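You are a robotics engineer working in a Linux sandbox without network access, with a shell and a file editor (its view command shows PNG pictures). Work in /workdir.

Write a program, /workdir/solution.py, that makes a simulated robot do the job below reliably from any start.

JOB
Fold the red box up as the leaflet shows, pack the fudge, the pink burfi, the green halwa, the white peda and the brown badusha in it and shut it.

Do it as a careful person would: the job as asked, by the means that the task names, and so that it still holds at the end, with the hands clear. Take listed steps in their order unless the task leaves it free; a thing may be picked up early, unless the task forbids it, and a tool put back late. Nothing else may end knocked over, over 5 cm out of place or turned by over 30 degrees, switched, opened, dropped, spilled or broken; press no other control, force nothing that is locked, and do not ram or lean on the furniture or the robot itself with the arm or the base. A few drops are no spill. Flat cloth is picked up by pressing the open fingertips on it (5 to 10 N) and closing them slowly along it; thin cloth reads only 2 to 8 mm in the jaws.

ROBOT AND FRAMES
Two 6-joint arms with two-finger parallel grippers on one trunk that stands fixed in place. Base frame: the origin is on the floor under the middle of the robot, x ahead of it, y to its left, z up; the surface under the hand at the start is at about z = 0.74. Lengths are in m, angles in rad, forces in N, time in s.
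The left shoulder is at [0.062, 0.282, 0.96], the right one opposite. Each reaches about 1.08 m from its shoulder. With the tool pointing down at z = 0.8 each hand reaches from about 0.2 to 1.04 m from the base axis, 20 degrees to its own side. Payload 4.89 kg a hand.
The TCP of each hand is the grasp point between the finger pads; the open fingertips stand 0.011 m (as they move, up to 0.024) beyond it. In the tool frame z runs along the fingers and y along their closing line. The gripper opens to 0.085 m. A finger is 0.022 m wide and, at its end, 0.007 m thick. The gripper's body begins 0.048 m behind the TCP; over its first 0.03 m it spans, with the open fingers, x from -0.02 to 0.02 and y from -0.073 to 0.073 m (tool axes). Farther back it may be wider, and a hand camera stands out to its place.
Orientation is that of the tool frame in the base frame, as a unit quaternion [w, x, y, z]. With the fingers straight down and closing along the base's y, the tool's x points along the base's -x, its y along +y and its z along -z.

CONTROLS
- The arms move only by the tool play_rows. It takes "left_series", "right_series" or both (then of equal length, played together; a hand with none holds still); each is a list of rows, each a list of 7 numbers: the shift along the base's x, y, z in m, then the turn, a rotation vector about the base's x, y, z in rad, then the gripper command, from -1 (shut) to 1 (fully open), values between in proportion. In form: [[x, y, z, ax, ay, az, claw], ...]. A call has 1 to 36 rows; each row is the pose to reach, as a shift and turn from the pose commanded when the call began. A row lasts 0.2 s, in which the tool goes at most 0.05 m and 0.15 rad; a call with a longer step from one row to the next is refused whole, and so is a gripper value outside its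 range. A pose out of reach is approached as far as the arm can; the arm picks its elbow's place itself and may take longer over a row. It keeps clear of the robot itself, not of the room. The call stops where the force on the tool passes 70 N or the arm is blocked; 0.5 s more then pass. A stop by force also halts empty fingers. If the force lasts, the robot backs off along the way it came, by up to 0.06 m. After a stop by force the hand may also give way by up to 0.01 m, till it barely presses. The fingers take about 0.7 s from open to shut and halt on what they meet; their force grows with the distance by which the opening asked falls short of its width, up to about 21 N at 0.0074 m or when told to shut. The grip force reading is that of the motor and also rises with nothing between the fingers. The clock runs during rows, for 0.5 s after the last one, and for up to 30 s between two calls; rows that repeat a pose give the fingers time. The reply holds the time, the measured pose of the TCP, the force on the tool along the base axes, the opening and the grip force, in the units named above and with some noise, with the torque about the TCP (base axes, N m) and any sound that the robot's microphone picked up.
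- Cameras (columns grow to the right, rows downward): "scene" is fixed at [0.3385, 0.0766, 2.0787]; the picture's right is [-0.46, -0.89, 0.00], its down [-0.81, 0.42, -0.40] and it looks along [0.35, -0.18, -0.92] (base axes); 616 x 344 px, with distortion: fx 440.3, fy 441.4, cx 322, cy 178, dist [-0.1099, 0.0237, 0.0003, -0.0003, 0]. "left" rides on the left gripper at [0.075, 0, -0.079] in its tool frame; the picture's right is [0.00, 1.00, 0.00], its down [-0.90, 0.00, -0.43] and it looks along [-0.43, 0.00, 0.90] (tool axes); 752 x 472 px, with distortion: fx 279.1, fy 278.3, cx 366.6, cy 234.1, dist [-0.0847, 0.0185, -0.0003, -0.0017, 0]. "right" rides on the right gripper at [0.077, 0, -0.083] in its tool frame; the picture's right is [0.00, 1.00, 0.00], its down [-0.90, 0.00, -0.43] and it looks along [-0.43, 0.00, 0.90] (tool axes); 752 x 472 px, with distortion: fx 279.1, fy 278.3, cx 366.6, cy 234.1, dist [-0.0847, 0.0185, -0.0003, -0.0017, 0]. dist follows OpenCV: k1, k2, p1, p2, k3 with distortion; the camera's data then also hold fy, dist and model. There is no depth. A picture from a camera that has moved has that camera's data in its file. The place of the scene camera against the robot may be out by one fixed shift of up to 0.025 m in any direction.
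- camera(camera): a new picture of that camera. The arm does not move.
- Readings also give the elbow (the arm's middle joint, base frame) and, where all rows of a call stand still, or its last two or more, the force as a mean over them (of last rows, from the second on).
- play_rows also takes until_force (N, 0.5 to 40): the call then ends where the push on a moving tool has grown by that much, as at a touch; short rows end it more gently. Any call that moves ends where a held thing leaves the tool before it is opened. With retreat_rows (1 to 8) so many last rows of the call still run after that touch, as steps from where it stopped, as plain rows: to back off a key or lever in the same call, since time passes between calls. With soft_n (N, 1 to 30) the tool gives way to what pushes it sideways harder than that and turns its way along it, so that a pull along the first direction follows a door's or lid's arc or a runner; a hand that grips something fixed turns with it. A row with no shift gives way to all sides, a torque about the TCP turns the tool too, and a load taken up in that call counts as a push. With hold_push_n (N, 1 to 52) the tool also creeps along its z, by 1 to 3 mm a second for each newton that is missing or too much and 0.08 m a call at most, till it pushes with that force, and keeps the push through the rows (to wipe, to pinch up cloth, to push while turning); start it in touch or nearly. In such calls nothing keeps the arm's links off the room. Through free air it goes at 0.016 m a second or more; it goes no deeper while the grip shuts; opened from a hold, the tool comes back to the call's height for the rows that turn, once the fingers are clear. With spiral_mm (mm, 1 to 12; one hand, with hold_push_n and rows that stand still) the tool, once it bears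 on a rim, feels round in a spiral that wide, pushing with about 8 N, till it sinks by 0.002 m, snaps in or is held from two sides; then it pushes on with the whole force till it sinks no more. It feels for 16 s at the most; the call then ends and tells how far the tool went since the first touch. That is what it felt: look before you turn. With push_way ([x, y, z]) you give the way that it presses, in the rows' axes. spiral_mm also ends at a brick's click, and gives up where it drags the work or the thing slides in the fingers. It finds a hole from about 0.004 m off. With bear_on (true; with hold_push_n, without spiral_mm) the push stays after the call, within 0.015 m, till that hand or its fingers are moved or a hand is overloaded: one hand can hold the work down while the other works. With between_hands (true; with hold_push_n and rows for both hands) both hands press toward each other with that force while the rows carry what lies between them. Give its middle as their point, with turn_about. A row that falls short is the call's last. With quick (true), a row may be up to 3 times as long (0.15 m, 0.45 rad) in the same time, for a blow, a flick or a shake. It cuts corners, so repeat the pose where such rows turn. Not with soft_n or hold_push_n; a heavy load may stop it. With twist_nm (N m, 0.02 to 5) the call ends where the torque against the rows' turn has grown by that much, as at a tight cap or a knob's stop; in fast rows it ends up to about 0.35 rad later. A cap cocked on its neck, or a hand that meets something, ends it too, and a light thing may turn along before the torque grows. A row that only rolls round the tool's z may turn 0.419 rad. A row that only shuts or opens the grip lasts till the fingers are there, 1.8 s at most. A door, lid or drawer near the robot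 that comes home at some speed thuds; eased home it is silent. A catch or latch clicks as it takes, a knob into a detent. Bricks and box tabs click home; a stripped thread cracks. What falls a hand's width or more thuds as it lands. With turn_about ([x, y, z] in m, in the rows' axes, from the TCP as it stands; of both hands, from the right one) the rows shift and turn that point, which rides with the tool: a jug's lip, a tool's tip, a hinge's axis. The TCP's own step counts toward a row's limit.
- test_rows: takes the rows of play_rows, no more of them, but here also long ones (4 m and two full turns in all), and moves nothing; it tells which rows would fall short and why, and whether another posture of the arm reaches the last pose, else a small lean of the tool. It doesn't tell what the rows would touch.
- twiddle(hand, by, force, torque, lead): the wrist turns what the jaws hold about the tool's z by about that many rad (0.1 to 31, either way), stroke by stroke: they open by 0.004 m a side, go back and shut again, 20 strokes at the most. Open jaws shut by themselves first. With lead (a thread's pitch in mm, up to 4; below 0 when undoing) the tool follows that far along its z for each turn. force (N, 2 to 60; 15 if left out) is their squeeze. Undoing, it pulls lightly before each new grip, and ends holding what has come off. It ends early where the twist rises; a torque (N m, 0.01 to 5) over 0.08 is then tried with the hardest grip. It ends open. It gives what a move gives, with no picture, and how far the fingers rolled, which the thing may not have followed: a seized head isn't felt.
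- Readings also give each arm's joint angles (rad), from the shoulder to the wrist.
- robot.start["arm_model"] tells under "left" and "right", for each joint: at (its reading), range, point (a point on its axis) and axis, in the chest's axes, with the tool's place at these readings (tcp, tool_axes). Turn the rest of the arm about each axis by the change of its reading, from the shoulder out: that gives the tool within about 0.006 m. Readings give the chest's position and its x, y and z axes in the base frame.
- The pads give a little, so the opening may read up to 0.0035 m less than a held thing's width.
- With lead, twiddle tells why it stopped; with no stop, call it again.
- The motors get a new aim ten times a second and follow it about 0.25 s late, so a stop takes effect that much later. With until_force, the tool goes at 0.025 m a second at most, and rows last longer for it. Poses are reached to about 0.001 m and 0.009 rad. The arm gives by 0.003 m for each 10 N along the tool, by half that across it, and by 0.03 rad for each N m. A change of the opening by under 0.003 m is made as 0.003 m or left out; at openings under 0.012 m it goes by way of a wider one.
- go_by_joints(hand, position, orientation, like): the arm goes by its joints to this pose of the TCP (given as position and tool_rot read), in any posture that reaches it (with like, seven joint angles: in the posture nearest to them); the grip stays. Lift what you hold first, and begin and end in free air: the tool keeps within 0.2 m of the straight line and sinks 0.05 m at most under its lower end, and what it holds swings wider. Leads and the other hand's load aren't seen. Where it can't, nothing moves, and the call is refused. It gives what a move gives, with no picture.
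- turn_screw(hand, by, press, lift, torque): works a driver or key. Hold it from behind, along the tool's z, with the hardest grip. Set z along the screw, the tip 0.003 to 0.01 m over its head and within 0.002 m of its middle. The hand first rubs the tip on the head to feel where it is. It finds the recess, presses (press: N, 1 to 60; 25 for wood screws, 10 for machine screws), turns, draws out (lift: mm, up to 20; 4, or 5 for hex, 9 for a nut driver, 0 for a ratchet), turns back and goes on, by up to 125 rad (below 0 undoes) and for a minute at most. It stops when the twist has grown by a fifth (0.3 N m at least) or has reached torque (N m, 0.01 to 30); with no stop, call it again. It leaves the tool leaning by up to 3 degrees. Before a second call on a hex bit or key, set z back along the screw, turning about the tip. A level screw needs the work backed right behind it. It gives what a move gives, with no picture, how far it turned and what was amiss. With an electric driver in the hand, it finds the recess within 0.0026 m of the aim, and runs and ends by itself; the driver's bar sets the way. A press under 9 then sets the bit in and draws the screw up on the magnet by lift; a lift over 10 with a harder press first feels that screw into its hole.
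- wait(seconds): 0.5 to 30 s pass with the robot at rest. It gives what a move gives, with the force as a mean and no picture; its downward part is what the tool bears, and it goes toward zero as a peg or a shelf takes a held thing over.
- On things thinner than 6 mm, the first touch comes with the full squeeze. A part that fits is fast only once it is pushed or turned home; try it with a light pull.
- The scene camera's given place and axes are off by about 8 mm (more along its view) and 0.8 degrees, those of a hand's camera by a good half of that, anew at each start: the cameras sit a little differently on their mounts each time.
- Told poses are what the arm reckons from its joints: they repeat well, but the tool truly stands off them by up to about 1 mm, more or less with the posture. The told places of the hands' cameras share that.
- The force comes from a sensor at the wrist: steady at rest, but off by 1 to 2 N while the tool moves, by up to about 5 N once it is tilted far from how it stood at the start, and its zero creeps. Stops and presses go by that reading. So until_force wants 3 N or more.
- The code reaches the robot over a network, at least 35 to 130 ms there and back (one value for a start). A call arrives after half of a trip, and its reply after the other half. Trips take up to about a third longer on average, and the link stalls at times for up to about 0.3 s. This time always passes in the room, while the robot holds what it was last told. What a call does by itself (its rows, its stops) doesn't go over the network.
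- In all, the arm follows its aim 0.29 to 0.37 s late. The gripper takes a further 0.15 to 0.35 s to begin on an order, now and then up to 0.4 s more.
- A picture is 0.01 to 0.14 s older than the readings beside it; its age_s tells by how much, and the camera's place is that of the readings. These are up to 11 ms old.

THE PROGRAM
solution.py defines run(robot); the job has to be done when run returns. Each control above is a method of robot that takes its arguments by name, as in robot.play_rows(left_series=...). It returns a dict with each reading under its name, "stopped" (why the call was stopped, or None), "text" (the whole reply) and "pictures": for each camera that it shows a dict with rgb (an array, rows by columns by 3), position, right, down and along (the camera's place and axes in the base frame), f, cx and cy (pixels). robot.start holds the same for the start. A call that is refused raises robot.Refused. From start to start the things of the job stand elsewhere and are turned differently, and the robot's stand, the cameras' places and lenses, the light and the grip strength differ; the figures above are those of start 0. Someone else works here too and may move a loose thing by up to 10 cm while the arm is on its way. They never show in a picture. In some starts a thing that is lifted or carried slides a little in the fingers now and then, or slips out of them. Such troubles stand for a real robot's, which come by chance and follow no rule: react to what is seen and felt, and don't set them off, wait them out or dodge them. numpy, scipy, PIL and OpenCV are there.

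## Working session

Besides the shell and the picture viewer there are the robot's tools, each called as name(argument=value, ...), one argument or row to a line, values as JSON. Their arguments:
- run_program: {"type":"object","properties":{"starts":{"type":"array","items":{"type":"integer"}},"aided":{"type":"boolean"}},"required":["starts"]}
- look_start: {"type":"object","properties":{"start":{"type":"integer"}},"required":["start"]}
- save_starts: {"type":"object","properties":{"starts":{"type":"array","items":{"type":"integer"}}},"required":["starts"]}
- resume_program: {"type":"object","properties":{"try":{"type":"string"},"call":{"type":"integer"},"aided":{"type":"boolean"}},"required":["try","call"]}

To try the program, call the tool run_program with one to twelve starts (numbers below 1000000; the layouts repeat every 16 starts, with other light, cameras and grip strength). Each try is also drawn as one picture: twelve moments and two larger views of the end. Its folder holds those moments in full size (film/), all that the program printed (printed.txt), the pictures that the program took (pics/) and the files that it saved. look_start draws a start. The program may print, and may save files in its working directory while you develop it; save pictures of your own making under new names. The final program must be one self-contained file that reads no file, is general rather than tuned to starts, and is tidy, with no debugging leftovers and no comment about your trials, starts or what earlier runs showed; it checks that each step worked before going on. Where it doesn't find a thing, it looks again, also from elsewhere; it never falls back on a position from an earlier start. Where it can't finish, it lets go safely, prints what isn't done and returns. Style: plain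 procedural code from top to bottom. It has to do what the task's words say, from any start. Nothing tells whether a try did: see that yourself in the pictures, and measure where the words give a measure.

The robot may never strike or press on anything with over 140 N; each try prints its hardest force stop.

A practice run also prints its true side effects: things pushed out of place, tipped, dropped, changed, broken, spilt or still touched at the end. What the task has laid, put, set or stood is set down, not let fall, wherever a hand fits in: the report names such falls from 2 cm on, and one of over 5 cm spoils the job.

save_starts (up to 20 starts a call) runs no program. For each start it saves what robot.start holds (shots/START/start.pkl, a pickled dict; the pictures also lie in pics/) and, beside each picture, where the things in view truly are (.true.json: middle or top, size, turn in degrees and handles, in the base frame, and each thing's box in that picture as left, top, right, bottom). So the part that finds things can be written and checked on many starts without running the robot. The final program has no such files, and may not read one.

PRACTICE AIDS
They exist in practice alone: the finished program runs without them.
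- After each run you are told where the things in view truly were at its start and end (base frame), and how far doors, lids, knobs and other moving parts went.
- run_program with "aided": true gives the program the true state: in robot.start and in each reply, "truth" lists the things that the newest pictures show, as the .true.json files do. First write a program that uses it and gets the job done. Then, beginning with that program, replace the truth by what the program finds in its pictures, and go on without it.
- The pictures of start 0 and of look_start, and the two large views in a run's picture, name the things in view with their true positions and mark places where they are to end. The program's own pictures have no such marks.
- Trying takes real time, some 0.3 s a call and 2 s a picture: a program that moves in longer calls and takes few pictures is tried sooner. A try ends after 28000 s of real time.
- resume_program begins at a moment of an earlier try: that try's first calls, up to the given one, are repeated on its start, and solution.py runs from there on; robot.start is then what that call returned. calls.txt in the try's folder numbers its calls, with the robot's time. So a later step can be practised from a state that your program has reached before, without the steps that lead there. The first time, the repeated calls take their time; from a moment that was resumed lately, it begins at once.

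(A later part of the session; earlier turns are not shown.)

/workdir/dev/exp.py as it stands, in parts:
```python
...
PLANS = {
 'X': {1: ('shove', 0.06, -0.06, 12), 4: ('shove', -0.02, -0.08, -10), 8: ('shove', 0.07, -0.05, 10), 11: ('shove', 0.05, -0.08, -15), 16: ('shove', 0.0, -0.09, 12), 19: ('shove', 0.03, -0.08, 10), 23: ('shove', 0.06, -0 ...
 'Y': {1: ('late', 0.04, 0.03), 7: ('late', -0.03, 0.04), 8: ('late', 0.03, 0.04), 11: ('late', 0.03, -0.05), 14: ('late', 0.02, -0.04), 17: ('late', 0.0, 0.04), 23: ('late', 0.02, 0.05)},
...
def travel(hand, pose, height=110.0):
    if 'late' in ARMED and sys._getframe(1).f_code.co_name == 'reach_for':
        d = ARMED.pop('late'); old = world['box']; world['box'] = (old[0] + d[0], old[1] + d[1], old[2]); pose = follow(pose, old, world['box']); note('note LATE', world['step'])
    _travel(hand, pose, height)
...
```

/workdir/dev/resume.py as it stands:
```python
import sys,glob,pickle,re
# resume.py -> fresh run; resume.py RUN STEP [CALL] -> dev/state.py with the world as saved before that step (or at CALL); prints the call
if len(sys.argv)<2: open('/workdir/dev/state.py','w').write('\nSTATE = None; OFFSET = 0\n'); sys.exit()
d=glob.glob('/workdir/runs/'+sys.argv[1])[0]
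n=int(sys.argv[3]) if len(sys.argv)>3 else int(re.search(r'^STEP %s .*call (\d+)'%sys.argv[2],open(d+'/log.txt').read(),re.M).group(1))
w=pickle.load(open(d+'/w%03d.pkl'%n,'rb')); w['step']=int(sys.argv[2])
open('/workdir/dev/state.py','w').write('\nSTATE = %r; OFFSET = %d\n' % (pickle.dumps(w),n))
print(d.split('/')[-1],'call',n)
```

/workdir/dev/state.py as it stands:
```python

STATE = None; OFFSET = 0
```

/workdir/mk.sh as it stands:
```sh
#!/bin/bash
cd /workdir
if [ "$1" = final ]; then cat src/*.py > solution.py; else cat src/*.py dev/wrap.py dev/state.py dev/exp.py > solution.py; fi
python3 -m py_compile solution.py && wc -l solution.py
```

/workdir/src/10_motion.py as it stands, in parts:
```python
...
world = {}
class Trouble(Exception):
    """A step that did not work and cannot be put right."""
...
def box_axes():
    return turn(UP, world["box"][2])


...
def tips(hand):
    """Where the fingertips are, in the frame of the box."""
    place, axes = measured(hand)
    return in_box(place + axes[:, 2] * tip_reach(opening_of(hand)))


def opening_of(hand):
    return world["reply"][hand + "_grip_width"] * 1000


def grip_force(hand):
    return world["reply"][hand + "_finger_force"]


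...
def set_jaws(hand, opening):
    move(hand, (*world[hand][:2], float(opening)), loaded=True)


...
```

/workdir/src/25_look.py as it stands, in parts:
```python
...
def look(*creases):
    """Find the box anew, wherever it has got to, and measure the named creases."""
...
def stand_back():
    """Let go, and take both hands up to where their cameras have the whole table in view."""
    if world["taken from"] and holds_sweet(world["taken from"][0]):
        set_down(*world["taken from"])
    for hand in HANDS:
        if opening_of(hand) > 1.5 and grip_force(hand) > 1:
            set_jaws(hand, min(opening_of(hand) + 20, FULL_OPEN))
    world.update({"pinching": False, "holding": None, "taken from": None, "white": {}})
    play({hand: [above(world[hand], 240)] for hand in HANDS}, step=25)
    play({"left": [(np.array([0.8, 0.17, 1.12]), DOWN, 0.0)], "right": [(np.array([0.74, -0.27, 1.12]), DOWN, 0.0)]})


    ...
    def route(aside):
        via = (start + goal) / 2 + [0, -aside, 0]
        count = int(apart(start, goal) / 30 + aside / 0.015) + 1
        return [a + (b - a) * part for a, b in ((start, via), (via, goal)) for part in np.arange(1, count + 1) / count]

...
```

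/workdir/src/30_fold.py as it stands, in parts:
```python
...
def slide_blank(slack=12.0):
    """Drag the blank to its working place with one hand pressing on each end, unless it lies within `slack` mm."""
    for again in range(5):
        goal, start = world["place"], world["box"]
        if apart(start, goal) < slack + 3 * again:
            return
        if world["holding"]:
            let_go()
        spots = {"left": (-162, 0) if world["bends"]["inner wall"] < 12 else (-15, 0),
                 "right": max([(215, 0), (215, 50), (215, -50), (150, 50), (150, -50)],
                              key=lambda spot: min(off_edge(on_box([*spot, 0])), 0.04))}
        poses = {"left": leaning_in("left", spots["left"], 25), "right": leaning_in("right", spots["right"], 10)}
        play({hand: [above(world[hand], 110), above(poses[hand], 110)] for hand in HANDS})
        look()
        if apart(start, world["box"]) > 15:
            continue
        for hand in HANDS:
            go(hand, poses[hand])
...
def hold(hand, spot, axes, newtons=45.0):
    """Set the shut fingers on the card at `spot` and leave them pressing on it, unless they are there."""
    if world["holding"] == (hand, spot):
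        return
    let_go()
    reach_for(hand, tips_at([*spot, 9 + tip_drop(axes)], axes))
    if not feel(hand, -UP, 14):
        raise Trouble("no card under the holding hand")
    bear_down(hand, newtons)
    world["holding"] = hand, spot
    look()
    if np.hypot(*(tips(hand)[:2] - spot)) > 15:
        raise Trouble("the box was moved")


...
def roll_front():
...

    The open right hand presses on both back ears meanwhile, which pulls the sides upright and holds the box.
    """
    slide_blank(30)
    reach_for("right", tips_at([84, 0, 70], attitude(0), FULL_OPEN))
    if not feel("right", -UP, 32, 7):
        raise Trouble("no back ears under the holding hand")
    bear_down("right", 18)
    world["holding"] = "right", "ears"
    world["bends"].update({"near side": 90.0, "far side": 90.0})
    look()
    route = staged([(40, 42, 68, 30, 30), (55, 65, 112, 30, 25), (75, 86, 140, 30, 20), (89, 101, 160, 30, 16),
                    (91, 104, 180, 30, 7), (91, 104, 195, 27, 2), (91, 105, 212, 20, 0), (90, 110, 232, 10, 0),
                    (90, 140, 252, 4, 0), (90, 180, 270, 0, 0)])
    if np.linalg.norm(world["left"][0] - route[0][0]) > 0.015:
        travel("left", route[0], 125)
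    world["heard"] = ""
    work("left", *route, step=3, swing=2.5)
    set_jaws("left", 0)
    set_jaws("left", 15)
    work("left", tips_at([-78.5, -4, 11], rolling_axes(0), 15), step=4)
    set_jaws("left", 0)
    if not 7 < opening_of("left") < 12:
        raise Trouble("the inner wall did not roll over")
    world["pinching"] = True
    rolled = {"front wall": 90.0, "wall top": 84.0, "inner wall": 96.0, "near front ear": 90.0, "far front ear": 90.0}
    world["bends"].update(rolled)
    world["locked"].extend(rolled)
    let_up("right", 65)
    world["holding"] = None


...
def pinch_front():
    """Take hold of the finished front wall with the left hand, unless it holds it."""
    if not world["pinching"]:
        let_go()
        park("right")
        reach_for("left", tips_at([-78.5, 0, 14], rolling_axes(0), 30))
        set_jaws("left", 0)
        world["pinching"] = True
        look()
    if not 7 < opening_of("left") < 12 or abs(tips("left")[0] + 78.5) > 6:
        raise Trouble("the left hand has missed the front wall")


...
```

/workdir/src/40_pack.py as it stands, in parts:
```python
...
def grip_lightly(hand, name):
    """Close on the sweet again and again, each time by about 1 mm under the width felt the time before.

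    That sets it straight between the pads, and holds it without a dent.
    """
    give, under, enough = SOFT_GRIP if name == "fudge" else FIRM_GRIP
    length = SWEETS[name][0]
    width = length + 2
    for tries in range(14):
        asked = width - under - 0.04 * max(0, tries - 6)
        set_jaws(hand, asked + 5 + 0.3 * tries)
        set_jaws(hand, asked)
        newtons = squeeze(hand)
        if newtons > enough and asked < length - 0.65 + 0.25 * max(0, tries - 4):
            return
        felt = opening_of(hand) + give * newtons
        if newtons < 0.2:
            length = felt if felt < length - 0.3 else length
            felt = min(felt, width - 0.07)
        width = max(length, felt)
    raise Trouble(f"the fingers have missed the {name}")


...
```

```bash
cd /workdir && ./lg s 060 120 | grep -v "heard\|^Stopped" | cut -c1-150; n=$(grep -n "^STEP 8" runs/060_start19/log.txt | cut -d: -f1); ./lg 060_start19 $n $((n+62))
```

```text
== /workdir/runs/060_start19
note SHOVE 1
note SHOVED
  !! TROUBLE the box was moved
note SHOVE 4
note SHOVED
  !! TROUBLE the box was moved
note SHOVE 8
note SHOVED
  !! TROUBLE the box was moved
440 t620 travel<travel r(-75.2 48.2 108.7) F(3.9 3.0 2.7) box=(2 4 2 y1 t0) WT=-1 IW=9 FW=86 RFE=88 LFE=88 RS=77 LS=77 s
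  !! TROUBLE the right hand did not get to its place (stopped in row 8 (right hand): the force on the tool passed its li
  !! TROUBLE the left hand has missed the front wall
  !! TROUBLE the left hand has missed the front wall
  !! TROUBLE the left hand has missed the front wall
  !! FAILED the box is not to be seen
  !! TROUBLE the box is not to be seen
== /workdir/runs/060_start21
note LATE 1
  !! TROUBLE the box was moved
note LATE 7
  !! TROUBLE the box was moved
note LATE 8
  !! TROUBLE no back ears under the holding hand
242 t392 set_jaws<roll_front l(-81.8 0.0 47.6) F(-2.7 -1.1 7.9) w3.6 g34.7 box=(1 -0 1 y-0 t0) WT=2 IW=-4 FW=90 RBE=81 L
  !! TROUBLE the inner wall did not roll over
  !! TROUBLE the inner wall did not roll over
  !! FAILED the blank was moved
  !! TROUBLE the blank was moved
== /workdir/runs/060_start22
236 t374 set_jaws<click_front l(-77.8 -3.7 12.5) F(0.9 -0.3 0.1) w39.9 g0.1 box=(0 1 2 y-0 t0) IW=98 WT=82 LS=89 RS=89 h
note DROP 18
  !! TROUBLE the fudge slipped out of the fingers
note NUDGE pink burfi
449 t713 stand_back<stand_back l(-327.6 211.8 219.7) F(0.6 0.3 -0.2) w48.5 g0.1 r(300.1 -39.0 240.2) F(-0.7 0.2 0.8) lef
note NUDGE green halwa
  !! TROUBLE the fingers met something beside the green halwa
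500 t781 stand_back<stand_back l(-294.0 236.8 98.8) F(0.1 0.2 0.1) w58.8 g0.0 r(300.0 -39.6 240.1) F(0.6 -0.2 1.0) left 
note DROP 21
  !! TROUBLE the white peda slipped out of the fingers
note DROP 22
  !! TROUBLE the brown badusha slipped out of the fingers
The box is folded, packed and shut.
== /workdir/runs/060_start25
note LATE 8
222 t347 roll_front<persist l(-66.4 1.2 67.0) F(0.4 -1.1 8.7) w6.3 g0.1 box=(2 0 1 y1 t0) IW=71 WT=13 FW=89 RFE=104 LS=8
  !! TROUBLE the left hand was blocked
note LATE 14
372 t616 raise_back_wall<persist r(64.7 -72.4 133.4) F(7.4 -6.1 9.1) w2.6 g35.5 box=(-3 0 2 y-0 t0) LID=-5 right hand ou
note NUDGE fudge
  !! TROUBLE the fingers have missed the fudge
note DROP 19
  !! TROUBLE the pink burfi slipped out of the fingers
note DROP 20
  !! TROUBLE the green halwa slipped out of the fingers
  !! TROUBLE the fingers have missed the green halwa
  !! TROUBLE the fingers have missed the green halwa
note NUDGE white peda
note DROP 22
  !! TROUBLE the brown badusha slipped out of the fingers
note LATE 23
1038 t1416 travel<travel l(-89.4 1.6 58.2) F(1.0 4.8 5.8) box=(-27 -32 2 y-1 t0) WT=95 FW=90 IW=86 stops so far: 2, the 
  !! TROUBLE the left hand did not get to its place (stopped in row 5 (left hand): the force on the tool passed its limi
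The box is folded, packed and shut.
STEP 8 roll_front call 393 cpu 43
394 t549 reach_for<roll_front r(83.7 0.6 122.7) F(0.2 -0.1 0.0) w84.8 g0.1 box=(46 73 2 y8 t0) 
  LOOK n551 s0.024 err(-0.3 -0.1 y-0.3) 
  !! TROUBLE the box was moved
398 t552 stand_back<stand_back l(-414.0 20.7 356.4) F(0.5 -0.6 0.3) r(26.3 -77.2 252.8) F(0.0 0.1 -0.7) w84.8 g0.0 box=(-0 -0 2 y-0 t0) 
399 t556 stand_back<stand_back l(-414.0 20.6 356.3) F(0.4 -0.6 0.5) r(14.7 -94.6 355.1) F(0.3 0.4 -0.7) 
  LOOK n803 s0.003 err(0.5 1.2 y-0.4) FW 40/39 IW 27/27 RS 68/70 LS 67/69 RFE 97/79 RBE 72/80 LFE 79/79 LBE 78/79 
403 t560 slide_blank<roll_front l(-15.1 -0.1 114.2) F(0.7 -1.6 0.3) r(215.0 0.4 110.7) F(0.1 0.3 -0.1) box=(0 1 2 y-0 t0) 
  LOOK n560 s0.003 err(-0.3 1.4 y-0.5) RFE 97/79 RBE 72/80 
407 t563 slide_blank<roll_front l(-16.0 0.2 14.7) F(0.8 -1.7 0.2) box=(-0 1 2 y-1 t0) 
408 t565 feel<slide_blank l(-15.8 0.6 8.1) F(0.7 -1.0 2.2) box=(-0 1 1 y-1 t0) STOP 9 (left hand): touch
409 t566 slide_blank<roll_front r(213.9 0.3 10.7) F(0.7 0.1 -0.2) box=(-0 1 1 y0 t0) 
410 t568 feel<slide_blank r(213.9 0.3 4.8) F(0.4 -0.1 0.9) STOP 7 (right hand): touch
  LOOK n341 s0.006 err(-1.2 0.6 y0.7) RFE 97/79 RBE 72/80 
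414 t574 slide_blank<roll_front l(-78.6 -55.2 7.6) F(2.7 0.2 6.8) r(150.2 -82.3 4.5) F(2.7 2.5 6.0) box=(-55 -55 1 y-2 t0) RFE=74 
415 t576 slide_blank<roll_front l(-78.9 -55.6 114.2) F(1.4 -1.5 0.4) r(149.4 -84.3 110.3) F(0.7 -0.1 -0.4) box=(-56 -55 2 y-2 t0) 
416 t0 take<look CAM left box=(6 3 2 y5 t0) 
  LOOK n617 s0.005 err(-1.3 0.9 y0.2) RFE 97/74 RBE 72/80 
419 t580 reach_for<roll_front r(83.4 0.4 123.2) F(0.4 0.1 0.0) w84.8 g0.1 box=(-1 1 2 y0 t0) LBE=78 
  LOOK n478 s0.006 err(0.1 -1.0 y0.4) RFE 97/74 RBE 72/80 
423 t583 travel<travel r(83.9 0.0 70.3) F(-0.2 -0.1 0.8) w84.8 g0.1 box=(0 -1 2 y0 t0) 
424 t588 feel<roll_front r(84.2 0.6 45.5) F(0.5 0.3 3.7) w87.6 g0.3 box=(0 -1 1 y0 t0) LS=83 RS=85 RFE=80 STOP 22 (right hand): touch
425 t590 bear_down<roll_front r(84.1 1.2 36.3) F(0.6 -2.6 12.7) w88.0 g0.1 box=(0 -1 2 y0 t0) LS=92 RS=92 RFE=88 LFE=88 
428 t0 take<look CAM scene box=(0 -1 1 y0 t0) 
  LOOK n303 s0.013 err(-0.5 0.8 y0.1) RFE 97/88 LFE 79/88 
429 t593 travel<travel l(-165.6 -0.4 57.4) F(1.4 -1.7 1.0) w34.8 g0.0 box=(-0 1 2 y0 t0) IW=25 LBE=79 WT=0 FW=32 
430 t601 roll_front<persist l(-74.2 -0.3 62.4) F(-1.0 -2.1 1.4) w48.4 g1.1 WT=1 FW=77 RFE=89 LFE=89 
431 t606 roll_front<persist l(-79.7 -0.3 43.8) F(-6.8 -1.9 30.3) w41.6 g18.6 box=(1 1 1 y0 t0) IW=49 WT=10 FW=75 LBE=80 RFE=90 LFE=90 
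432 t607 set_jaws<roll_front l(-79.9 -0.3 43.8) F(-7.0 -2.0 30.2) w41.6 g19.0 IW=50 
433 t610 set_jaws<roll_front l(-79.3 -0.3 47.6) F(-2.2 -0.1 7.3) w15.6 g1.7 IW=20 WT=0 FW=86 
434 t612 roll_front<persist l(-79.2 0.1 46.3) F(-8.7 5.3 60.7) w18.8 g11.3 IW=24 FW=83 
435 t614 set_jaws<roll_front l(-78.6 -0.8 47.2) F(-7.8 3.9 60.9) w9.2 g30.0 WT=-4 IW=13 FW=90 RBE=81 
436 t617 let_up<roll_front r(83.0 1.7 87.5) F(-0.1 0.3 -0.1) w84.8 g0.0 box=(1 -0 1 y-1 t0) IW=12 LBE=79 RBE=80 RS=91 
STEP 9 click_front call 436 cpu 48
437 t0 take<look CAM left box=(1 -0 2 y-1 t0) 
439 t0 take<look CAM scene box=(1 -0 1 y-1 t0) IW=11 
  LOOK n267 s0.010 err(0.3 -0.3 y-0.3) WT 84/-4 IW 96/11 RBE 72/80 
440 t620 travel<travel r(-75.2 48.2 108.7) F(3.9 3.0 2.7) box=(2 4 2 y1 t0) WT=-1 IW=9 FW=86 RFE=88 LFE=88 RS=77 LS=77 stops so far: 1, the hardest at 81 N STOP 8 (right 
  !! TROUBLE the right hand did not get to its place (stopped in row 8 (right hand): the force on the tool passed its limit at 81 N (the readings are from after the stop)
441 t622 set_jaws<stand_back l(-83.1 -1.8 47.7) F(-0.2 -1.5 0.7) w24.8 g0.0 box=(22 4 2 y2 t0) IW=22 WT=0 FW=61 RFE=80 LFE=80 RS=76 LS=76 stops so far: 1, the hardest at 
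442 t626 stand_back<stand_back l(-82.1 -0.4 275.4) F(0.6 -1.2 0.9) w24.8 g0.1 r(-77.1 46.6 241.7) F(0.4 0.3 -1.3) box=(24 5 2 y2 t0) IW=23 LFE=79 FW=51 stops so far: 1, t
443 t630 stand_back<stand_back l(-364.5 58.9 356.2) F(1.4 -0.4 -0.2) r(70.0 -35.2 356.0) F(0.3 0.3 -0.5) stops so far: 1, the hardest at 81 N
  LOOK n609 s0.002 err(0.4 0.9 y-0.1) FW 90/51 WT 84/0 IW 96/23 RS 74/76 LS 74/76 RFE 90/80 RBE 75/80 LFE 90/79 LBE 77/79 
447 t633 park<pinch_front r(300.2 -40.4 240.6) F(0.2 0.4 0.1) box=(0 1 2 y-0 t0) stops so far: 1, the hardest at 81 N
448 t636 reach_for<pinch_front l(-78.4 -0.3 113.9) F(-0.4 -1.2 1.4) w30.0 g0.0 stops so far: 1, the hardest at 81 N
  LOOK n474 s0.009 err(-0.9 0.3 y-0.1) FW 90/51 WT 84/0 IW 96/23 RFE 90/80 LFE 90/79 
452 t639 travel<travel l(-78.6 0.0 15.4) F(-0.1 -0.5 4.3) w30.0 g0.6 box=(-1 0 2 y-0 t0) FW=24 stops so far: 1, the hardest at 81 N
453 t640 travel<travel l(-78.8 -0.1 14.1) F(-0.7 -1.0 4.6) w30.0 g0.3 FW=21 stops so far: 1, the hardest at 81 N
454 t641 set_jaws<pinch_front l(-78.5 0.8 11.4) F(-0.6 -1.3 1.5) box=(0 0 2 y-0 t0) FW=37 RFE=90 stops so far: 1, the hardest at 81 N
  LOOK n452 s0.015 err(-0.9 0.2 y-0.2) FW 90/37 WT 84/0 IW 96/23 LFE 90/79 
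  !! TROUBLE the left hand has missed the front wall
458 t645 stand_back<stand_back l(-80.0 0.7 240.3) F(-0.2 -1.2 0.8) r(298.2 -41.4 240.0) F(0.7 -0.1 -0.3) box=(10 -48 180 y-21 t31) RFE=62 IW=22 FW=33 RS=51 LS=75 stops so
459 t647 stand_back<stand_back l(-388.1 66.7 356.7) F(1.1 0.2 -0.4) r(43.0 -40.8 356.1) F(0.6 0.1 0.0) box=(-342 58 312 y22 t48) RFE=109 FW=38 RS=50 LBE=78 stops so far: 
460 t0 take<look CAM left box=(-344 60 312 y24 t48) RFE=111 
461 t0 take<look CAM right box=(-344 60 312 y23 t48) RFE=110 
462 t0 take<look CAM scene box=(-340 57 312 y20 t48) RFE=108 
463 t0 take<look CAM left box=(-330 46 312 y11 t49) RFE=100 
  !! TROUBLE the left hand has missed the front wall
466 t653 stand_back<stand_back l(-388.0 66.6 356.5) F(0.9 0.0 -0.4) r(42.8 -40.9 356.2) F(0.7 -0.1 -0.4) stops so far: 1, the hardest at 81 N
467 t654 stand_back<stand_back l(-388.1 66.7 356.5) F(0.9 -0.1 -0.5) r(42.8 -40.9 356.2) F(0.5 -0.1 -0.4) stops so far: 1, the hardest at 81 N
  !! TROUBLE the left hand has missed the front wall
471 t658 stand_back<stand_back l(-388.0 66.6 356.5) F(0.8 0.1 -0.4) r(42.8 -40.9 356.2) F(0.5 0.1 -0.4) box=(-330 46 312 y11 t50) stops so far: 1, the hardest at 81 N
472 t659 stand_back<stand_back l(-388.0 66.6 356.5) F(0.6 0.1 -0.4) r(42.8 -40.9 356.2) F(0.7 -0.1 -0.4) stops so far: 1, the hardest at 81 N
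```

```bash
cd /workdir && n=$(grep -n "^STEP 8" runs/060_start21/log.txt | cut -d: -f1); ./lg 060_start21 $n $((n+75)) | cut -c1-150 | grep -v "take<look"; echo; n=$(grep -n "^STEP 8" runs/060_start25/log.txt | cut -d: -f1); ./lg 060_start25 $n $((n+32)) | cut -c1-150| grep -v "take<look"
```

```text
STEP 8 roll_front call 212 cpu 24
213 t334 reach_for<roll_front r(84.9 0.6 123.5) F(-1.0 -0.2 0.9) w85.1 g0.1 box=(-0 -0 2 y-0 t0) 
  LOOK n409 s0.019 err(0.2 -1.9 y0.1) 
note LATE 8
217 t337 travel<travel r(83.6 -0.4 70.4) F(-0.5 -0.2 0.5) w85.1 g0.1 box=(41 -31 2 y0 t0) 
218 t342 feel<roll_front r(83.2 -0.7 38.4) F(-0.8 0.1 0.2) w85.1 g0.0 
  !! TROUBLE no back ears under the holding hand
219 t344 stand_back<stand_back l(-124.0 -28.9 245.4) F(-1.2 0.4 0.0) w34.7 g0.1 r(83.2 -1.1 253.3) F(-0.4 0.3 0.0) w85.1 g0.1 FW=43 
220 t348 stand_back<stand_back l(-319.3 41.8 355.7) F(0.1 -0.1 0.4) r(121.7 -10.0 356.0) F(-0.7 -0.2 0.3) 
  LOOK n779 s0.004 err(-0.5 0.0 y-0.1) FW 43/43 IW 27/26 RS 65/68 LS 67/68 RFE 75/79 RBE 74/80 LFE 76/78 LBE 77/80 
224 t352 reach_for<roll_front r(84.5 0.4 122.8) F(-0.7 -0.3 0.4) w85.1 g0.1 box=(-1 0 2 y-0 t0) 
  LOOK n474 s0.011 err(-0.7 -1.7 y0.0) 
228 t355 travel<travel r(83.9 0.5 70.2) F(-0.4 -0.4 0.4) w85.1 g0.0 box=(-1 -2 2 y0 t0) 
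229 t360 feel<roll_front r(84.5 2.0 46.6) F(-0.5 -0.3 3.7) w87.1 g0.0 box=(-1 -1 1 y0 t0) LS=82 RS=83 LFE=79 STOP 22 (right hand): touch
230 t362 bear_down<roll_front r(84.2 1.2 36.9) F(0.5 -3.3 12.4) w87.6 g0.0 LS=92 RS=92 LFE=88 
231 t363 bear_down<roll_front r(84.3 2.3 36.1) F(-0.8 -0.8 18.1) w87.6 g0.1 
  LOOK n418 s0.021 err(-1.2 -0.2 y-0.3) LFE 76/88 
235 t367 travel<travel l(-165.2 0.8 56.1) F(-1.0 0.8 0.1) w34.7 g0.5 box=(-1 -0 2 y-0 t0) IW=24 WT=0 FW=33 RFE=88 
236 t375 roll_front<persist l(-73.8 -0.2 61.8) F(-3.7 0.8 1.1) w47.9 g0.9 FW=79 RFE=89 LFE=89 
237 t379 roll_front<persist l(-73.2 1.0 48.6) F(-3.9 -1.4 3.9) w22.7 g1.7 box=(-0 -0 1 y-0 t0) IW=19 WT=-6 FW=88 LBE=81 RBE=81 RFE=90 LFE=90 STOP 16 (
238 t386 roll_front<persist l(-76.8 1.7 48.4) F(-3.6 -0.2 44.0) w10.9 g3.2 IW=7 WT=-2 FW=90 
239 t387 set_jaws<roll_front l(-80.8 1.4 48.5) F(-14.9 -3.6 46.6) w3.1 g34.8 IW=2 LBE=82 RBE=82 
240 t390 set_jaws<roll_front l(-81.1 0.9 49.5) F(-1.0 0.5 1.8) w15.1 g0.4 box=(-0 -0 2 y-0 t0) IW=5 WT=0 FW=84 LBE=81 RBE=81 
241 t391 roll_front<persist l(-77.6 0.9 48.5) F(-6.2 7.0 66.6) w15.7 g2.2 box=(-0 -0 1 y-0 t0) WT=-1 IW=3 FW=87 RBE=82 
242 t392 set_jaws<roll_front l(-81.8 0.0 47.6) F(-2.7 -1.1 7.9) w3.6 g34.7 box=(1 -0 1 y-0 t0) WT=2 IW=-4 FW=90 RBE=81 LS=91 stops so far: 1, the hard
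  !! TROUBLE the inner wall did not roll over
243 t393 set_jaws<stand_back l(-80.9 2.2 48.0) F(-2.0 2.8 4.8) w23.2 g0.3 box=(1 1 1 y-0 t0) IW=16 WT=3 FW=79 RFE=89 LFE=89 LS=90 stops so far: 1, the
244 t396 stand_back<stand_back l(-81.5 1.3 240.2) F(-1.2 1.2 1.3) w23.2 g0.0 r(83.9 3.2 247.9) F(-0.5 -0.5 -0.3) w85.1 g0.1 box=(29 0 2 y2 t0) IW=10 W
245 t399 stand_back<stand_back l(-361.5 73.3 356.1) F(0.2 -0.1 0.7) r(79.9 19.3 355.7) F(-0.8 -1.0 0.1) stops so far: 1, the hardest at 71 N
  LOOK n735 s0.004 err(-0.3 0.7 y0.3) FW 50/51 IW 12/10 RS 73/76 LS 74/75 RFE 72/79 RBE 70/80 LFE 75/79 LBE 77/80 
249 t405 slide_blank<roll_front l(-16.1 -0.0 113.4) F(-0.7 0.4 0.9) r(215.4 -0.4 109.9) F(-0.6 -0.9 0.1) box=(-0 1 2 y0 t0) stops so far: 1, the harde
  LOOK n527 s0.003 err(-1.4 1.0 y0.3) RBE 70/80 
253 t408 slide_blank<roll_front l(-14.9 -0.4 13.5) F(-0.8 0.7 0.8) box=(-1 1 2 y0 t0) stops so far: 1, the hardest at 71 N
254 t409 slide_blank<roll_front l(-16.6 0.4 13.5) F(-0.3 0.5 0.7) stops so far: 1, the hardest at 71 N
255 t411 feel<slide_blank l(-16.6 0.7 7.1) F(-0.6 0.5 2.6) box=(-1 1 1 y0 t0) LFE=78 stops so far: 1, the hardest at 71 N STOP 9 (left hand): touch
256 t412 slide_blank<roll_front r(214.2 -0.1 10.8) F(-0.5 -0.7 0.8) stops so far: 1, the hardest at 71 N
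257 t414 feel<slide_blank r(214.3 -0.5 4.9) F(-0.1 -0.6 1.8) stops so far: 1, the hardest at 71 N STOP 8 (right hand): touch
  LOOK n316 s0.007 err(-1.6 1.2 y0.4) RBE 70/80 
261 t417 slide_blank<roll_front l(-46.2 6.3 6.7) F(1.5 -0.3 5.3) r(184.9 -1.1 4.6) F(1.4 -0.5 5.5) box=(-28 5 1 y-1 t0) FW=50 RFE=78 stops so far: 1, 
262 t419 slide_blank<roll_front l(-47.4 6.8 113.4) F(-0.3 -0.1 0.6) r(183.3 -1.6 111.6) F(-0.6 -0.7 0.1) box=(-28 5 2 y-1 t0) stops so far: 1, the har
  LOOK n560 s0.002 err(-1.4 0.0 y0.5) RBE 70/80 
266 t423 reach_for<roll_front r(84.4 -0.3 122.9) F(-0.4 -0.6 0.5) w85.1 g0.0 box=(-1 0 2 y1 t0) stops so far: 1, the hardest at 71 N
  LOOK n413 s0.006 err(-0.1 -1.8 y0.7) RBE 70/80 
270 t426 travel<travel r(83.8 -0.3 69.8) F(-1.0 -0.3 0.5) w85.1 g0.1 box=(-0 -2 2 y1 t0) stops so far: 1, the hardest at 71 N
271 t431 feel<roll_front r(84.3 0.5 43.3) F(-0.7 -0.3 5.2) w87.9 g0.3 box=(-0 -2 1 y1 t0) LS=91 RS=91 RFE=88 LFE=88 stops so far: 1, the hardest at 71
272 t433 bear_down<roll_front r(84.1 0.9 40.6) F(-0.5 -1.3 17.0) w87.9 g0.5 LS=92 RS=92 stops so far: 1, the hardest at 71 N
  LOOK n217 s0.013 err(-0.2 0.3 y0.0) RFE 72/88 RBE 70/80 LFE 75/88 
276 t436 travel<travel l(-167.3 0.8 58.5) F(-4.8 2.3 3.9) w35.6 g0.0 box=(2 1 1 y0 t0) IW=40 LBE=83 RBE=83 WT=10 FW=15 stops so far: 1, the hardest at
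277 t437 travel<travel l(-163.4 -0.9 55.3) F(-1.3 0.9 0.5) w34.7 g0.0 IW=10 WT=0 FW=32 stops so far: 1, the hardest at 71 N
278 t445 roll_front<persist l(-74.5 -0.2 62.1) F(-3.2 0.3 0.9) w47.9 g0.8 box=(2 1 2 y0 t0) WT=1 FW=75 RFE=89 LFE=89 stops so far: 1, the hardest at 7
279 t450 roll_front<persist l(-77.0 0.4 47.7) F(-3.6 -0.6 42.8) w10.1 g7.1 box=(2 1 1 y0 t0) WT=-2 IW=12 FW=90 LBE=84 RFE=90 LFE=90 stops so far: 1, t
280 t451 set_jaws<roll_front l(-77.7 0.3 47.8) F(-5.9 0.4 43.1) w8.4 g31.5 IW=10 LBE=83 stops so far: 1, the hardest at 71 N
281 t454 set_jaws<roll_front l(-79.4 -0.3 48.2) F(-1.2 0.1 2.5) w15.1 g0.4 WT=2 FW=84 stops so far: 1, the hardest at 71 N
282 t455 roll_front<persist l(-80.4 0.8 46.9) F(-10.3 8.2 64.7) w17.1 g8.2 WT=4 IW=13 FW=81 stops so far: 1, the hardest at 71 N
283 t456 set_jaws<roll_front l(-79.4 0.5 47.6) F(-9.1 7.3 67.0) w3.1 g33.6 WT=-1 IW=0 FW=90 stops so far: 1, the hardest at 71 N
  !! TROUBLE the inner wall did not roll over
284 t458 set_jaws<stand_back l(-79.7 0.3 48.1) F(-1.1 0.1 2.3) w22.7 g0.1 IW=15 WT=3 FW=81 LBE=84 stops so far: 1, the hardest at 71 N
285 t461 stand_back<stand_back l(-78.6 -4.3 241.8) F(-0.3 1.3 1.4) w22.7 g0.2 r(84.2 1.3 243.4) F(-0.9 -0.3 -0.3) w85.1 g0.0 box=(32 -5 2 y1 t0) IW=10
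286 t464 stand_back<stand_back l(-363.6 73.6 355.4) F(0.5 0.1 0.9) r(76.9 14.7 356.4) F(-0.9 0.1 -0.2) stops so far: 1, the hardest at 71 N
  LOOK n737 s0.003 err(-0.2 0.0 y0.4) FW 51/50 IW 12/10 RS 72/75 LS 74/75 RFE 74/79 RBE 71/80 LFE 75/79 LBE 77/80 
290 t468 slide_blank<roll_front l(-161.6 -0.1 111.4) F(-0.5 0.7 0.9) r(215.1 -0.1 111.1) F(-0.5 -0.8 0.0) box=(-0 0 2 y0 t0) stops so far: 1, the hard
  LOOK n611 s0.004 err(-1.7 0.6 y0.4) RBE 71/80 
294 t471 slide_blank<roll_front l(-163.5 0.9 13.6) F(-0.5 1.0 1.2) box=(18 2 2 y0 t0) FW=44 LFE=78 stops so far: 1, the hardest at 71 N
295 t473 feel<slide_blank l(-163.7 0.4 4.6) F(-0.5 0.7 1.5) box=(23 2 2 y1 t0) RFE=78 stops so far: 1, the hardest at 71 N STOP 9 (left hand): touch
296 t474 slide_blank<roll_front r(213.1 0.8 12.1) F(-0.4 -0.7 0.4) stops so far: 1, the hardest at 71 N
297 t475 slide_blank<roll_front r(214.0 -0.1 11.0) F(-0.7 -1.0 0.7) stops so far: 1, the hardest at 71 N
298 t477 feel<slide_blank r(213.9 -0.5 4.7) F(-1.0 -0.4 1.4) stops so far: 1, the hardest at 71 N STOP 8 (right hand): touch
  LOOK n326 s0.006 err(-1.3 0.6 y0.6) RBE 71/80 
  !! FAILED the blank was moved
  !! TROUBLE the blank was moved
302 t481 stand_back<stand_back l(-188.6 1.0 242.6) F(0.0 1.0 0.2) r(189.1 -5.0 240.0) F(-0.6 -1.1 0.0) box=(-1 1 2 y1 t0) stops so far: 1, the hardest
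303 t483 stand_back<stand_back l(-419.5 87.3 356.1) F(0.4 -0.2 0.2) r(18.9 17.4 355.7) F(-0.7 -0.8 -0.2) stops so far: 1, the hardest at 71 N

STEP 8 roll_front call 209 cpu 23
210 t323 reach_for<roll_front r(83.7 -0.1 123.0) F(0.1 -0.5 0.3) w85.1 g0.0 box=(1 -0 2 y-0 t0) 
  LOOK n401 s0.010 err(1.5 -1.8 y-0.3) 
note LATE 8
214 t325 travel<travel r(83.6 0.5 70.0) F(0.1 -0.2 0.6) w85.1 g0.0 box=(4 -27 2 y-0 t0) 
215 t330 feel<roll_front r(83.5 0.6 51.1) F(0.2 -1.8 2.8) w86.1 g0.1 box=(4 -26 1 y-0 t0) LS=77 STOP 19 (right hand): touch
216 t332 bear_down<roll_front r(83.4 1.1 41.6) F(1.0 -3.4 11.7) w83.2 g0.0 FW=40 LS=89 LFE=85 
217 t333 bear_down<roll_front r(83.7 0.6 38.5) F(-1.0 -2.6 16.1) w82.8 g0.1 box=(4 -26 2 y-0 t0) LS=92 LFE=88 
  LOOK n345 s0.010 err(1.2 -1.0 y-0.3) RS 90/69 LFE 77/88 
221 t342 roll_front<persist l(-74.7 0.9 63.4) F(-1.9 4.4 4.4) w48.8 g0.9 box=(1 -1 1 y1 t0) WT=12 IW=51 FW=90 RFE=100 LFE=90 
222 t347 roll_front<persist l(-66.4 1.2 67.0) F(0.4 -1.1 8.7) w6.3 g0.1 box=(2 0 1 y1 t0) IW=71 WT=13 FW=89 RFE=104 LS=89 stops so far: 1, the hardest
  !! TROUBLE the left hand was blocked
223 t349 stand_back<stand_back l(-68.0 1.5 239.1) F(0.3 1.4 1.2) w10.6 g0.0 r(82.0 25.0 252.6) F(0.2 -0.9 -1.3) w85.1 g0.0 box=(58 1 2 y1 t0) IW=36 WT
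224 t353 stand_back<stand_back l(-368.0 118.0 357.0) F(-0.1 -0.3 0.5) r(75.5 95.2 355.7) F(0.3 -1.0 -0.3) stops so far: 1, the hardest at 72 N
  LOOK n558 s0.002 err(1.2 -0.2 y-0.3) FW 50/51 IW 40/36 RS 73/75 LS 74/76 RFE 81/78 RBE 75/81 LFE 68/78 LBE 75/79 
228 t359 slide_blank<roll_front l(-16.7 -0.2 112.3) F(0.8 2.3 0.4) r(215.2 0.3 110.0) F(-0.4 0.1 -0.2) box=(1 -0 2 y-0 t0) stops so far: 1, the hardes
  LOOK n504 s0.003 err(-0.5 -0.1 y-0.3) LFE 68/78 
232 t361 slide_blank<roll_front l(-16.5 0.1 13.6) F(0.9 2.0 0.7) box=(-0 -0 2 y-0 t0) stops so far: 1, the hardest at 72 N
233 t364 feel<slide_blank l(-16.7 -0.1 7.0) F(0.9 2.3 2.5) box=(-0 -0 1 y-0 t0) stops so far: 1, the hardest at 72 N STOP 8 (left hand): touch
234 t365 slide_blank<roll_front r(213.9 0.7 10.9) F(0.1 0.4 -0.7) stops so far: 1, the hardest at 72 N
235 t367 feel<slide_blank r(213.6 0.8 5.0) F(-0.4 0.1 0.5) box=(-0 -0 2 y-0 t0) stops so far: 1, the hardest at 72 N STOP 7 (right hand): touch
  LOOK n264 s0.003 err(-0.9 0.3 y-0.2) LFE 68/78 
239 t371 slide_blank<roll_front l(-73.2 2.8 6.5) F(2.6 2.4 5.8) r(157.3 -3.3 4.6) F(4.2 -0.6 7.8) box=(-50 2 2 y-0 t0) FW=44 RFE=73 RS=76 LS=75 stops 
240 t372 slide_blank<roll_front l(-73.7 2.5 113.3) F(0.4 2.7 0.3) r(155.8 -3.7 111.2) F(0.1 -0.4 -1.4) box=(-51 2 2 y-0 t0) stops so far: 1, the harde
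  LOOK n501 s0.005 err(-0.7 -0.4 y0.4) RFE 81/73 LFE 68/78 
244 t377 reach_for<roll_front r(84.6 0.0 122.9) F(0.4 -0.6 -0.6) w84.8 g0.0 box=(-1 -0 2 y0 t0) stops so far: 1, the hardest at 72 N
  LOOK n350 s0.006 err(0.9 -2.0 y0.4) RFE 81/73 LFE 68/78 
248 t379 travel<travel r(84.4 0.2 69.9) F(0.6 -0.8 -0.3) w84.8 g0.0 box=(1 -2 2 y0 t0) stops so far: 1, the hardest at 72 N
249 t382 feel<roll_front r(84.3 0.7 55.7) F(0.4 -0.7 2.2) w85.1 g0.8 box=(1 -2 1 y0 t0) LS=78 RS=78 RFE=78 stops so far: 1, the hardest at 72 N STOP 1
250 t384 bear_down<roll_front r(84.4 1.0 42.6) F(0.0 -0.6 4.6) w87.4 g1.0 box=(1 -2 2 y0 t0) LS=92 RS=92 RFE=88 LFE=88 stops so far: 1, the hardest at
  LOOK n250 s0.014 err(0.7 0.4 y-0.1) LFE 68/88 
254 t387 travel<travel l(-165.9 -0.4 57.4) F(1.8 3.4 0.7) w34.7 g0.0 box=(1 1 2 y-0 t0) LBE=80 RBE=82 stops so far: 1, the hardest at 72 N
```

```bash
cd /workdir && for r in runs/05[456]_* runs/060_start2[25]; do grep -E "^[0-9]+ t[0-9]+ (set_jaws<roll_front|roll_front<persist)" $r/log.txt | tail -5 | sed -E 's/^[0-9]+ t[0-9]+ \S+ l\(\S+ \S+ (\S+)\) F\(\S+ \S+ (\S+)\) (w\S+)?.*/z\1 f\2 \3/' | tr '\n' '|'; echo; done; n=$(grep -n "note DROP 20" runs/060_start25/log.txt | cut -d: -f1); ./lg 060_start25 $n $((n+150)) | grep -E "SWEET|SQ|!!|pack_sweet<" | cut -c1-140 | awk '/SQ/{printf "%s ", $2; next}{print}'
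```

```text
z30.2 f11.8 w13.6|z28.1 f9.4 w10.8|z28.4 f1.6 w15.6|z12.7 f5.0 w16.0|z11.0 f4.6 w9.2|
z31.4 f13.4 w14.0|z29.5 f11.9 w10.9|z30.4 f3.5 w14.8|z13.6 f5.3 w15.1|z11.9 f3.4 w9.2|
z32.9 f13.6 w13.9|z30.9 f11.6 w11.2|z31.4 f1.7 w15.1|z13.9 f5.1 w15.6|z11.4 f2.6 w9.2|
z33.8 f13.8 w14.8|z32.5 f12.6 w12.4|z32.0 f0.6 w15.2|z15.7 f6.3 w15.6|z13.4 f4.5 w9.2|
z31.9 f14.3 w14.4|z30.1 f11.7 w10.9|z30.2 f0.4 w14.8|z13.6 f4.3 w15.2|z11.6 f3.1 w9.4|
z31.3 f13.9 w14.9|z29.4 f12.1 w11.6|z29.8 f1.9 w14.9|z13.8 f5.6 w15.2|z12.0 f3.9 w9.2|
z33.1 f15.2 w15.2|z31.7 f12.2 w12.7|z32.0 f2.2 w15.2|z13.4 f5.3 w15.6|z11.7 f3.5 w9.6|
z30.4 f0.4 w16.4|z18.2 f0.3 w17.0|z15.6 f0.0 w16.4|z13.9 f3.8 w16.1|z12.2 f3.0 w11.5|
z33.0 f12.9 w14.7|z32.0 f10.7 w12.3|z31.8 f1.7 w15.6|z14.8 f6.2 w16.5|z12.2 f5.7 w9.3|
z33.7 f13.9 w13.6|z31.7 f10.7 w10.9|z32.7 f1.3 w15.5|z14.6 f3.9 w16.1|z11.8 f1.9 w9.3|
z30.8 f8.4 w16.0|z28.8 f6.0 w13.2|z29.7 f1.6 w15.6|z13.3 f4.6 w16.4|z11.5 f2.6 w9.6|
z31.0 f10.1 w14.9|z29.0 f7.5 w11.6|z29.5 f0.7 w15.2|z14.3 f3.7 w15.6|z11.8 f2.4 w9.6|
z33.7 f14.1 w14.8|z32.3 f12.0 w12.4|z32.3 f1.7 w15.1|z14.1 f5.2 w15.7|z11.8 f2.7 w9.2|
z31.9 f11.3 w16.5|z28.9 f8.2 w12.0|z29.2 f0.9 w15.1|z13.4 f2.6 w15.7|z11.5 f1.8 w9.2|
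z30.2 f9.2 w15.2|z30.7 f1.3 w16.3|z23.8 f1.9 w15.2|z14.0 f4.8 w15.9|z11.8 f3.5 w9.6|
z32.1 f13.9 w14.8|z30.4 f10.4 w12.4|z30.7 f-0.1 w15.6|z13.6 f5.2 w16.0|z11.9 f3.3 w9.5|
z32.0 f11.9 w14.4|z30.3 f9.1 w11.5|z30.2 f0.6 w15.7|z14.0 f5.2 w16.0|z12.1 f2.1 w9.3|
z32.9 f11.2 w17.2|z30.4 f8.9 w14.0|z31.1 f0.9 w15.1|z14.6 f4.9 w16.1|z12.0 f2.2 w10.9|
z33.0 f15.7 w14.5|z31.5 f13.3 w11.6|z31.5 f1.3 w15.1|z12.7 f4.9 w15.6|z10.9 f3.4 w9.5|
z33.5 f15.3 w14.9|z32.0 f11.9 w12.5|z32.9 f2.8 w15.2|z14.6 f6.4 w15.5|z12.7 f3.5 w9.2|
627 t930 pack_sweet<persist l(-173.3 157.6 44.8) F(-0.5 0.1 0.3) w45.9 g2.3 stops so far: 1, the hardest at 72 N
  !! TROUBLE the green halwa slipped out of the fingers
44.8>44.9/0.0 44.8>44.9/0.1   SWEET fudge err(0.2 0.2 y1) at(-0 -2 14 t0) burfi err(-0.4 0.5 y0) at(52 0 13 t0) halwa err(1.2 1.1 y0) at(-175 161 19 t10)  peda err(1.7 
  SWEET halwa err(0.9 0.3 y4) at(-175 161 19 t10) 
650 t954 pack_sweet<persist l(-176.0 161.6 63.7) F(-0.5 -0.3 0.9) w59.1 g0.1 stops so far: 1, the hardest at 72 N
651 t957 pack_sweet<persist l(-176.0 161.5 11.9) F(-0.5 -0.3 1.2) w59.1 g0.1 stops so far: 1, the hardest at 72 N
47.2>50.2/8.3 49.1>50.2/2.3 49.1>50.2/1.2 49.1>50.2/2.5 49.1>50.2/1.1 49.1>50.2/2.7 49.1>50.2/1.0 49.0>50.2/0.2 48.9>50.2/2.2 48.9>49.5/0.6 48.2>49.5/2.7 48.1>49.5/3.4 48.1>49.5/3.6 48.1>49.5/3.8   !! TROUBLE the fingers have missed the green halwa
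  SWEET fudge err(1.2 0.1 y2) at(-0 -2 14 t0) burfi err(-0.1 1.4 y-1) at(52 0 13 t0) halwa err(1.7 1.0 y-2) at(-177 160 19 t10)  peda err(1.
  SWEET halwa err(1.8 -0.6 y4) at(-177 160 19 t10) 
737 t1055 pack_sweet<persist l(-176.3 161.4 63.2) F(-0.6 -0.3 1.3) w58.7 g0.1 stops so far: 1, the hardest at 72 N
738 t1058 pack_sweet<persist l(-176.1 161.6 11.3) F(-0.6 -1.0 1.2) w58.7 g0.0 stops so far: 1, the hardest at 72 N
47.2>50.5/11.2 49.4>50.5/2.5 49.4>50.5/0.9 49.4>50.5/2.5 49.4>50.5/1.1 49.4>50.5/2.8 49.4>50.5/1.0 49.3>50.2/2.3 49.0>50.2/3.4 48.9>50.2/0.9 48.9>50.2/2.5 48.9>50.2/3.3 48.8>50.2/1.1 48.8>50.2/2.5   !! TROUBLE the fingers have missed the green halwa
  SWEET fudge err(0.1 -0.8 y1) at(-0 -1 14 t0) burfi err(-0.4 0.5 y0) at(52 1 13 t0) halwa err(1.2 1.7 y1) at(-176 161 19 t10)  peda err(0.7
  SWEET halwa err(0.7 0.4 y4) at(-176 161 19 t10) 
824 t1155 pack_sweet<persist l(-176.5 162.0 63.5) F(-1.0 -0.2 1.0) w58.7 g0.0 stops so far: 1, the hardest at 72 N
825 t1158 pack_sweet<persist l(-176.5 162.0 11.9) F(-0.8 -0.3 1.0) w58.7 g0.0 stops so far: 1, the hardest at 72 N
47.2>49.5/9.9 48.4>52.1/1.6 51.0>50.8/0.1 49.6>49.5/0.1 48.4>49.2/0.7 48.1>49.2/3.0 48.1>48.8/0.7 
```

```bash
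cd /workdir && python3 - <<'E'
def edit(p, *pairs):
    s=open(p).read()
    for old,new in pairs:
        assert s.count(old)==1, old
        s=s.replace(old,new)
    open(p,'w').write(s)
edit('src/30_fold.py',
('''    world["holding"] = hand, spot
    look()
    if np.hypot(*(tips(hand)[:2] - spot)) > 15:
        raise Trouble("the box was moved")
''','''    check_hold(hand, spot)


def check_hold(hand, spot):
    world["holding"] = hand, spot
    look()
    if np.hypot(*(tips(hand)[:2] - spot)) > 15:
        raise Trouble("the box was moved")
'''),
('''    world["holding"] = "right", "ears"
    world["bends"].update({"near side": 90.0, "far side": 90.0})
    look()
''','''    world["bends"].update({"near side": 90.0, "far side": 90.0})
    check_hold("right", (84, 0))
'''),
('''        travel("left", route[0], 125)
''','''        travel("left", (route[0][0] - box_axes()[:, 0] * 0.04, *route[0][1:]), 125)
'''),
('''    set_jaws("left", 0)
    set_jaws("left", 15)
''','''    set_jaws("left", 0)
    if tips("left")[2] > 41:
        raise Trouble("the inner wall did not roll over")
    set_jaws("left", 15)
'''),
('''    if not 7 < opening_of("left") < 12:
        raise Trouble("the inner wall did not roll over")
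''','''    if not 7 < opening_of("left") < 13 or tips("left")[2] > 25:
        raise Trouble("the inner wall does not go down")
'''),
('''        spots = {"left": (-162, 0) if world["bends"]["inner wall"] < 12 else (-15, 0),
''','''        spots = {"left": (-162, 0) if world["bends"]["front wall"] + world["bends"]["inner wall"] < 12 else (-15, 0),
'''),
('''    if not 7 < opening_of("left") < 12 or abs''','''    if not 7 < opening_of("left") < 13 or abs'''))
edit('src/25_look.py',
('''        if opening_of(hand) > 1.5 and grip_force(hand) > 1:
''','''        if opening_of(hand) > 1.5 and grip_force(hand) > 1 or hand == "left" and world["pinching"]:
'''))
edit('src/40_pack.py', ('0.25 * max(0, tries - 4):','0.25 * max(0, tries - 4) ** 1.5:'))
E
sed -i "s/, 8: ('shove', 0.07, -0.05, 10)//" dev/exp.py; python3 dev/resume.py 060_start19 8 && ./mk.sh
```

```text
060_start19 call 393
1621 solution.py
```

resume_program(
  try="060_start19",
  call=393,
  aided=true,
)

```text
start 19: the program ran to its end; ended at 1465 s after 625 calls; force stops 0; side effects: none; picture: runs/061_start19/film.png
truly, at the start (base frame, m): red box middle [0.792, -0.128, 0.741], turned -160.0 degrees; fudge middle [0.74, 0.254, 0.755], turned -111.0 degrees; red box inside top [0.793, -0.13, 0.743], turned -160.0 degrees; pink burfi middle [0.794, 0.237, 0.754], turned -118.0 degrees; green halwa middle [0.843, 0.208, 0.754], turned -112.0 degrees; white peda middle [0.896, 0.191, 0.753], turned -114.0 degrees; brown badusha middle [0.945, 0.163, 0.754], turned -114.0 degrees; red box right side middle [0.696, -0.163, 0.741], turned to -0.0 degrees (shut 90.0, open 0.0); red box right front ear middle [0.659, -0.062, 0.741], turned to -0.0 degrees (shut 90.0, open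 0.0); red box right back ear middle [0.733, -0.263, 0.741], turned to 0.0 degrees (shut 90.0, open 0.0); red box front wall middle [0.755, -0.027, 0.741], turned to -0.0 degrees (shut 90.0, open 0.0); red box wall top middle [0.745, 0.0, 0.741], turned to -0.0 degrees (shut 90.0, open 0.0); red box back wall middle [0.829, -0.229, 0.741], turned to -0.0 degrees (shut 90.0, open 0.0); red box inner wall middle [0.735, 0.027, 0.741], turned to 0.0 degrees (shut 90.0, open 0.0); red box right lid wing middle [0.779, -0.359, 0.741], turned to 0.0 degrees (shut 90.0, open 0.0); steel sweet tray middle [0.845, 0.211, 0.745], turned -114.0 degrees
truly, at the end (base frame, m): red box inside top [0.753, -0.043, 0.743], turned -179.0 degrees; red box wall top middle [0.751, 0.037, 0.793], turned to 83.9 degrees (shut 90.0, open 0.0); red box front wall middle [0.751, 0.041, 0.767], turned to 89.5 degrees (shut 90.0, open 0.0); red box inner wall middle [0.751, 0.034, 0.768], turned to 95.2 degrees (shut 90.0, open 0.0); steel sweet tray middle [0.845, 0.211, 0.745], turned -114.0 degrees; red box back wall middle [0.755, -0.124, 0.767], turned to 87.6 degrees (shut 90.0, open 0.0); red box lid flap middle [0.751, 0.029, 0.767], turned to 85.8 degrees (shut 90.0, open 0.0); red box right front ear middle [0.704, 0.036, 0.767], turned to 89.6 degrees (shut 90.0, open 0.0); red box lid middle [0.753, -0.048, 0.79], turned to 94.0 degrees (shut 90.0, open 0.0); red box left lid wing middle [0.825, -0.044, 0.771], turned to 89.6 degrees (shut 90.0, open 0.0); red box left side middle [0.83, -0.039, 0.767], turned to 89.5 degrees (shut 90.0, open 0.0); red box right lid wing middle [0.681, -0.047, 0.771], turned to 89.4 degrees (shut 90.0, open 0.0); red box right side middle [0.676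, -0.043, 0.767], turned to 89.5 degrees (shut 90.0, open 0.0)
truly, parts that move: red box right side turns from 90 (shut) to 0 (open) degrees: -0 at the start, -0 to 147.4 on the way, 89.5 at the end; red box right front ear turns from 90 (shut) to 0 (open) degrees: -0 at the start, -27.6 to 154.3 on the way, 89.6 at the end; red box right back ear turns from 90 (shut) to 0 (open) degrees: 0 at the start, -27.5 to 172 on the way, 89.5 at the end; red box front wall turns from 90 (shut) to 0 (open) degrees: -0 at the start, -0.3 to 90.7 on the way, 89.5 at the end; red box wall top turns from 90 (shut) to 0 (open) degrees: -0 at the start, -0.1 to 90.4 on the way, 83.9 at the end; red box back wall turns from 90 (shut) to 0 (open) degrees: -0 at the start, -0.4 to 90.5 on the way, 87.6 at the end; red box inner wall turns from 90 (shut) to 0 (open) degrees: 0 at the start, 0 to 133.7 on the way, 95.2 at the end; red box right lid wing turns from 90 (shut) to 0 (open) degrees: 0 at the start, 0 to 172 on the way, 89.4 at the end
```

```bash
cd /workdir && ./lg s 061 150; python3 dev/resume.py 060_start21 8 && ./mk.sh
```

```text
== /workdir/runs/061_start19
  !! TROUBLE the box was moved
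446 t632 set_jaws<click_front l(-78.2 -5.7 14.1) F(-0.3 -1.8 1.5) w40.0 g0.1 IW=96 WT=85 LS=89 RS=89 heard: click, click
note SHOVE 11
note SHOVED
  !! TROUBLE the box was moved
note SHOVE 16
note SHOVED
  !! TROUBLE the box was moved
note SHOVE 19
note SHOVED
  !! TROUBLE the box was moved
note SHOVE 23
note shove trouble the left hand has missed the front wall
note SHOVED
060_start21 call 212
1621 solution.py
```

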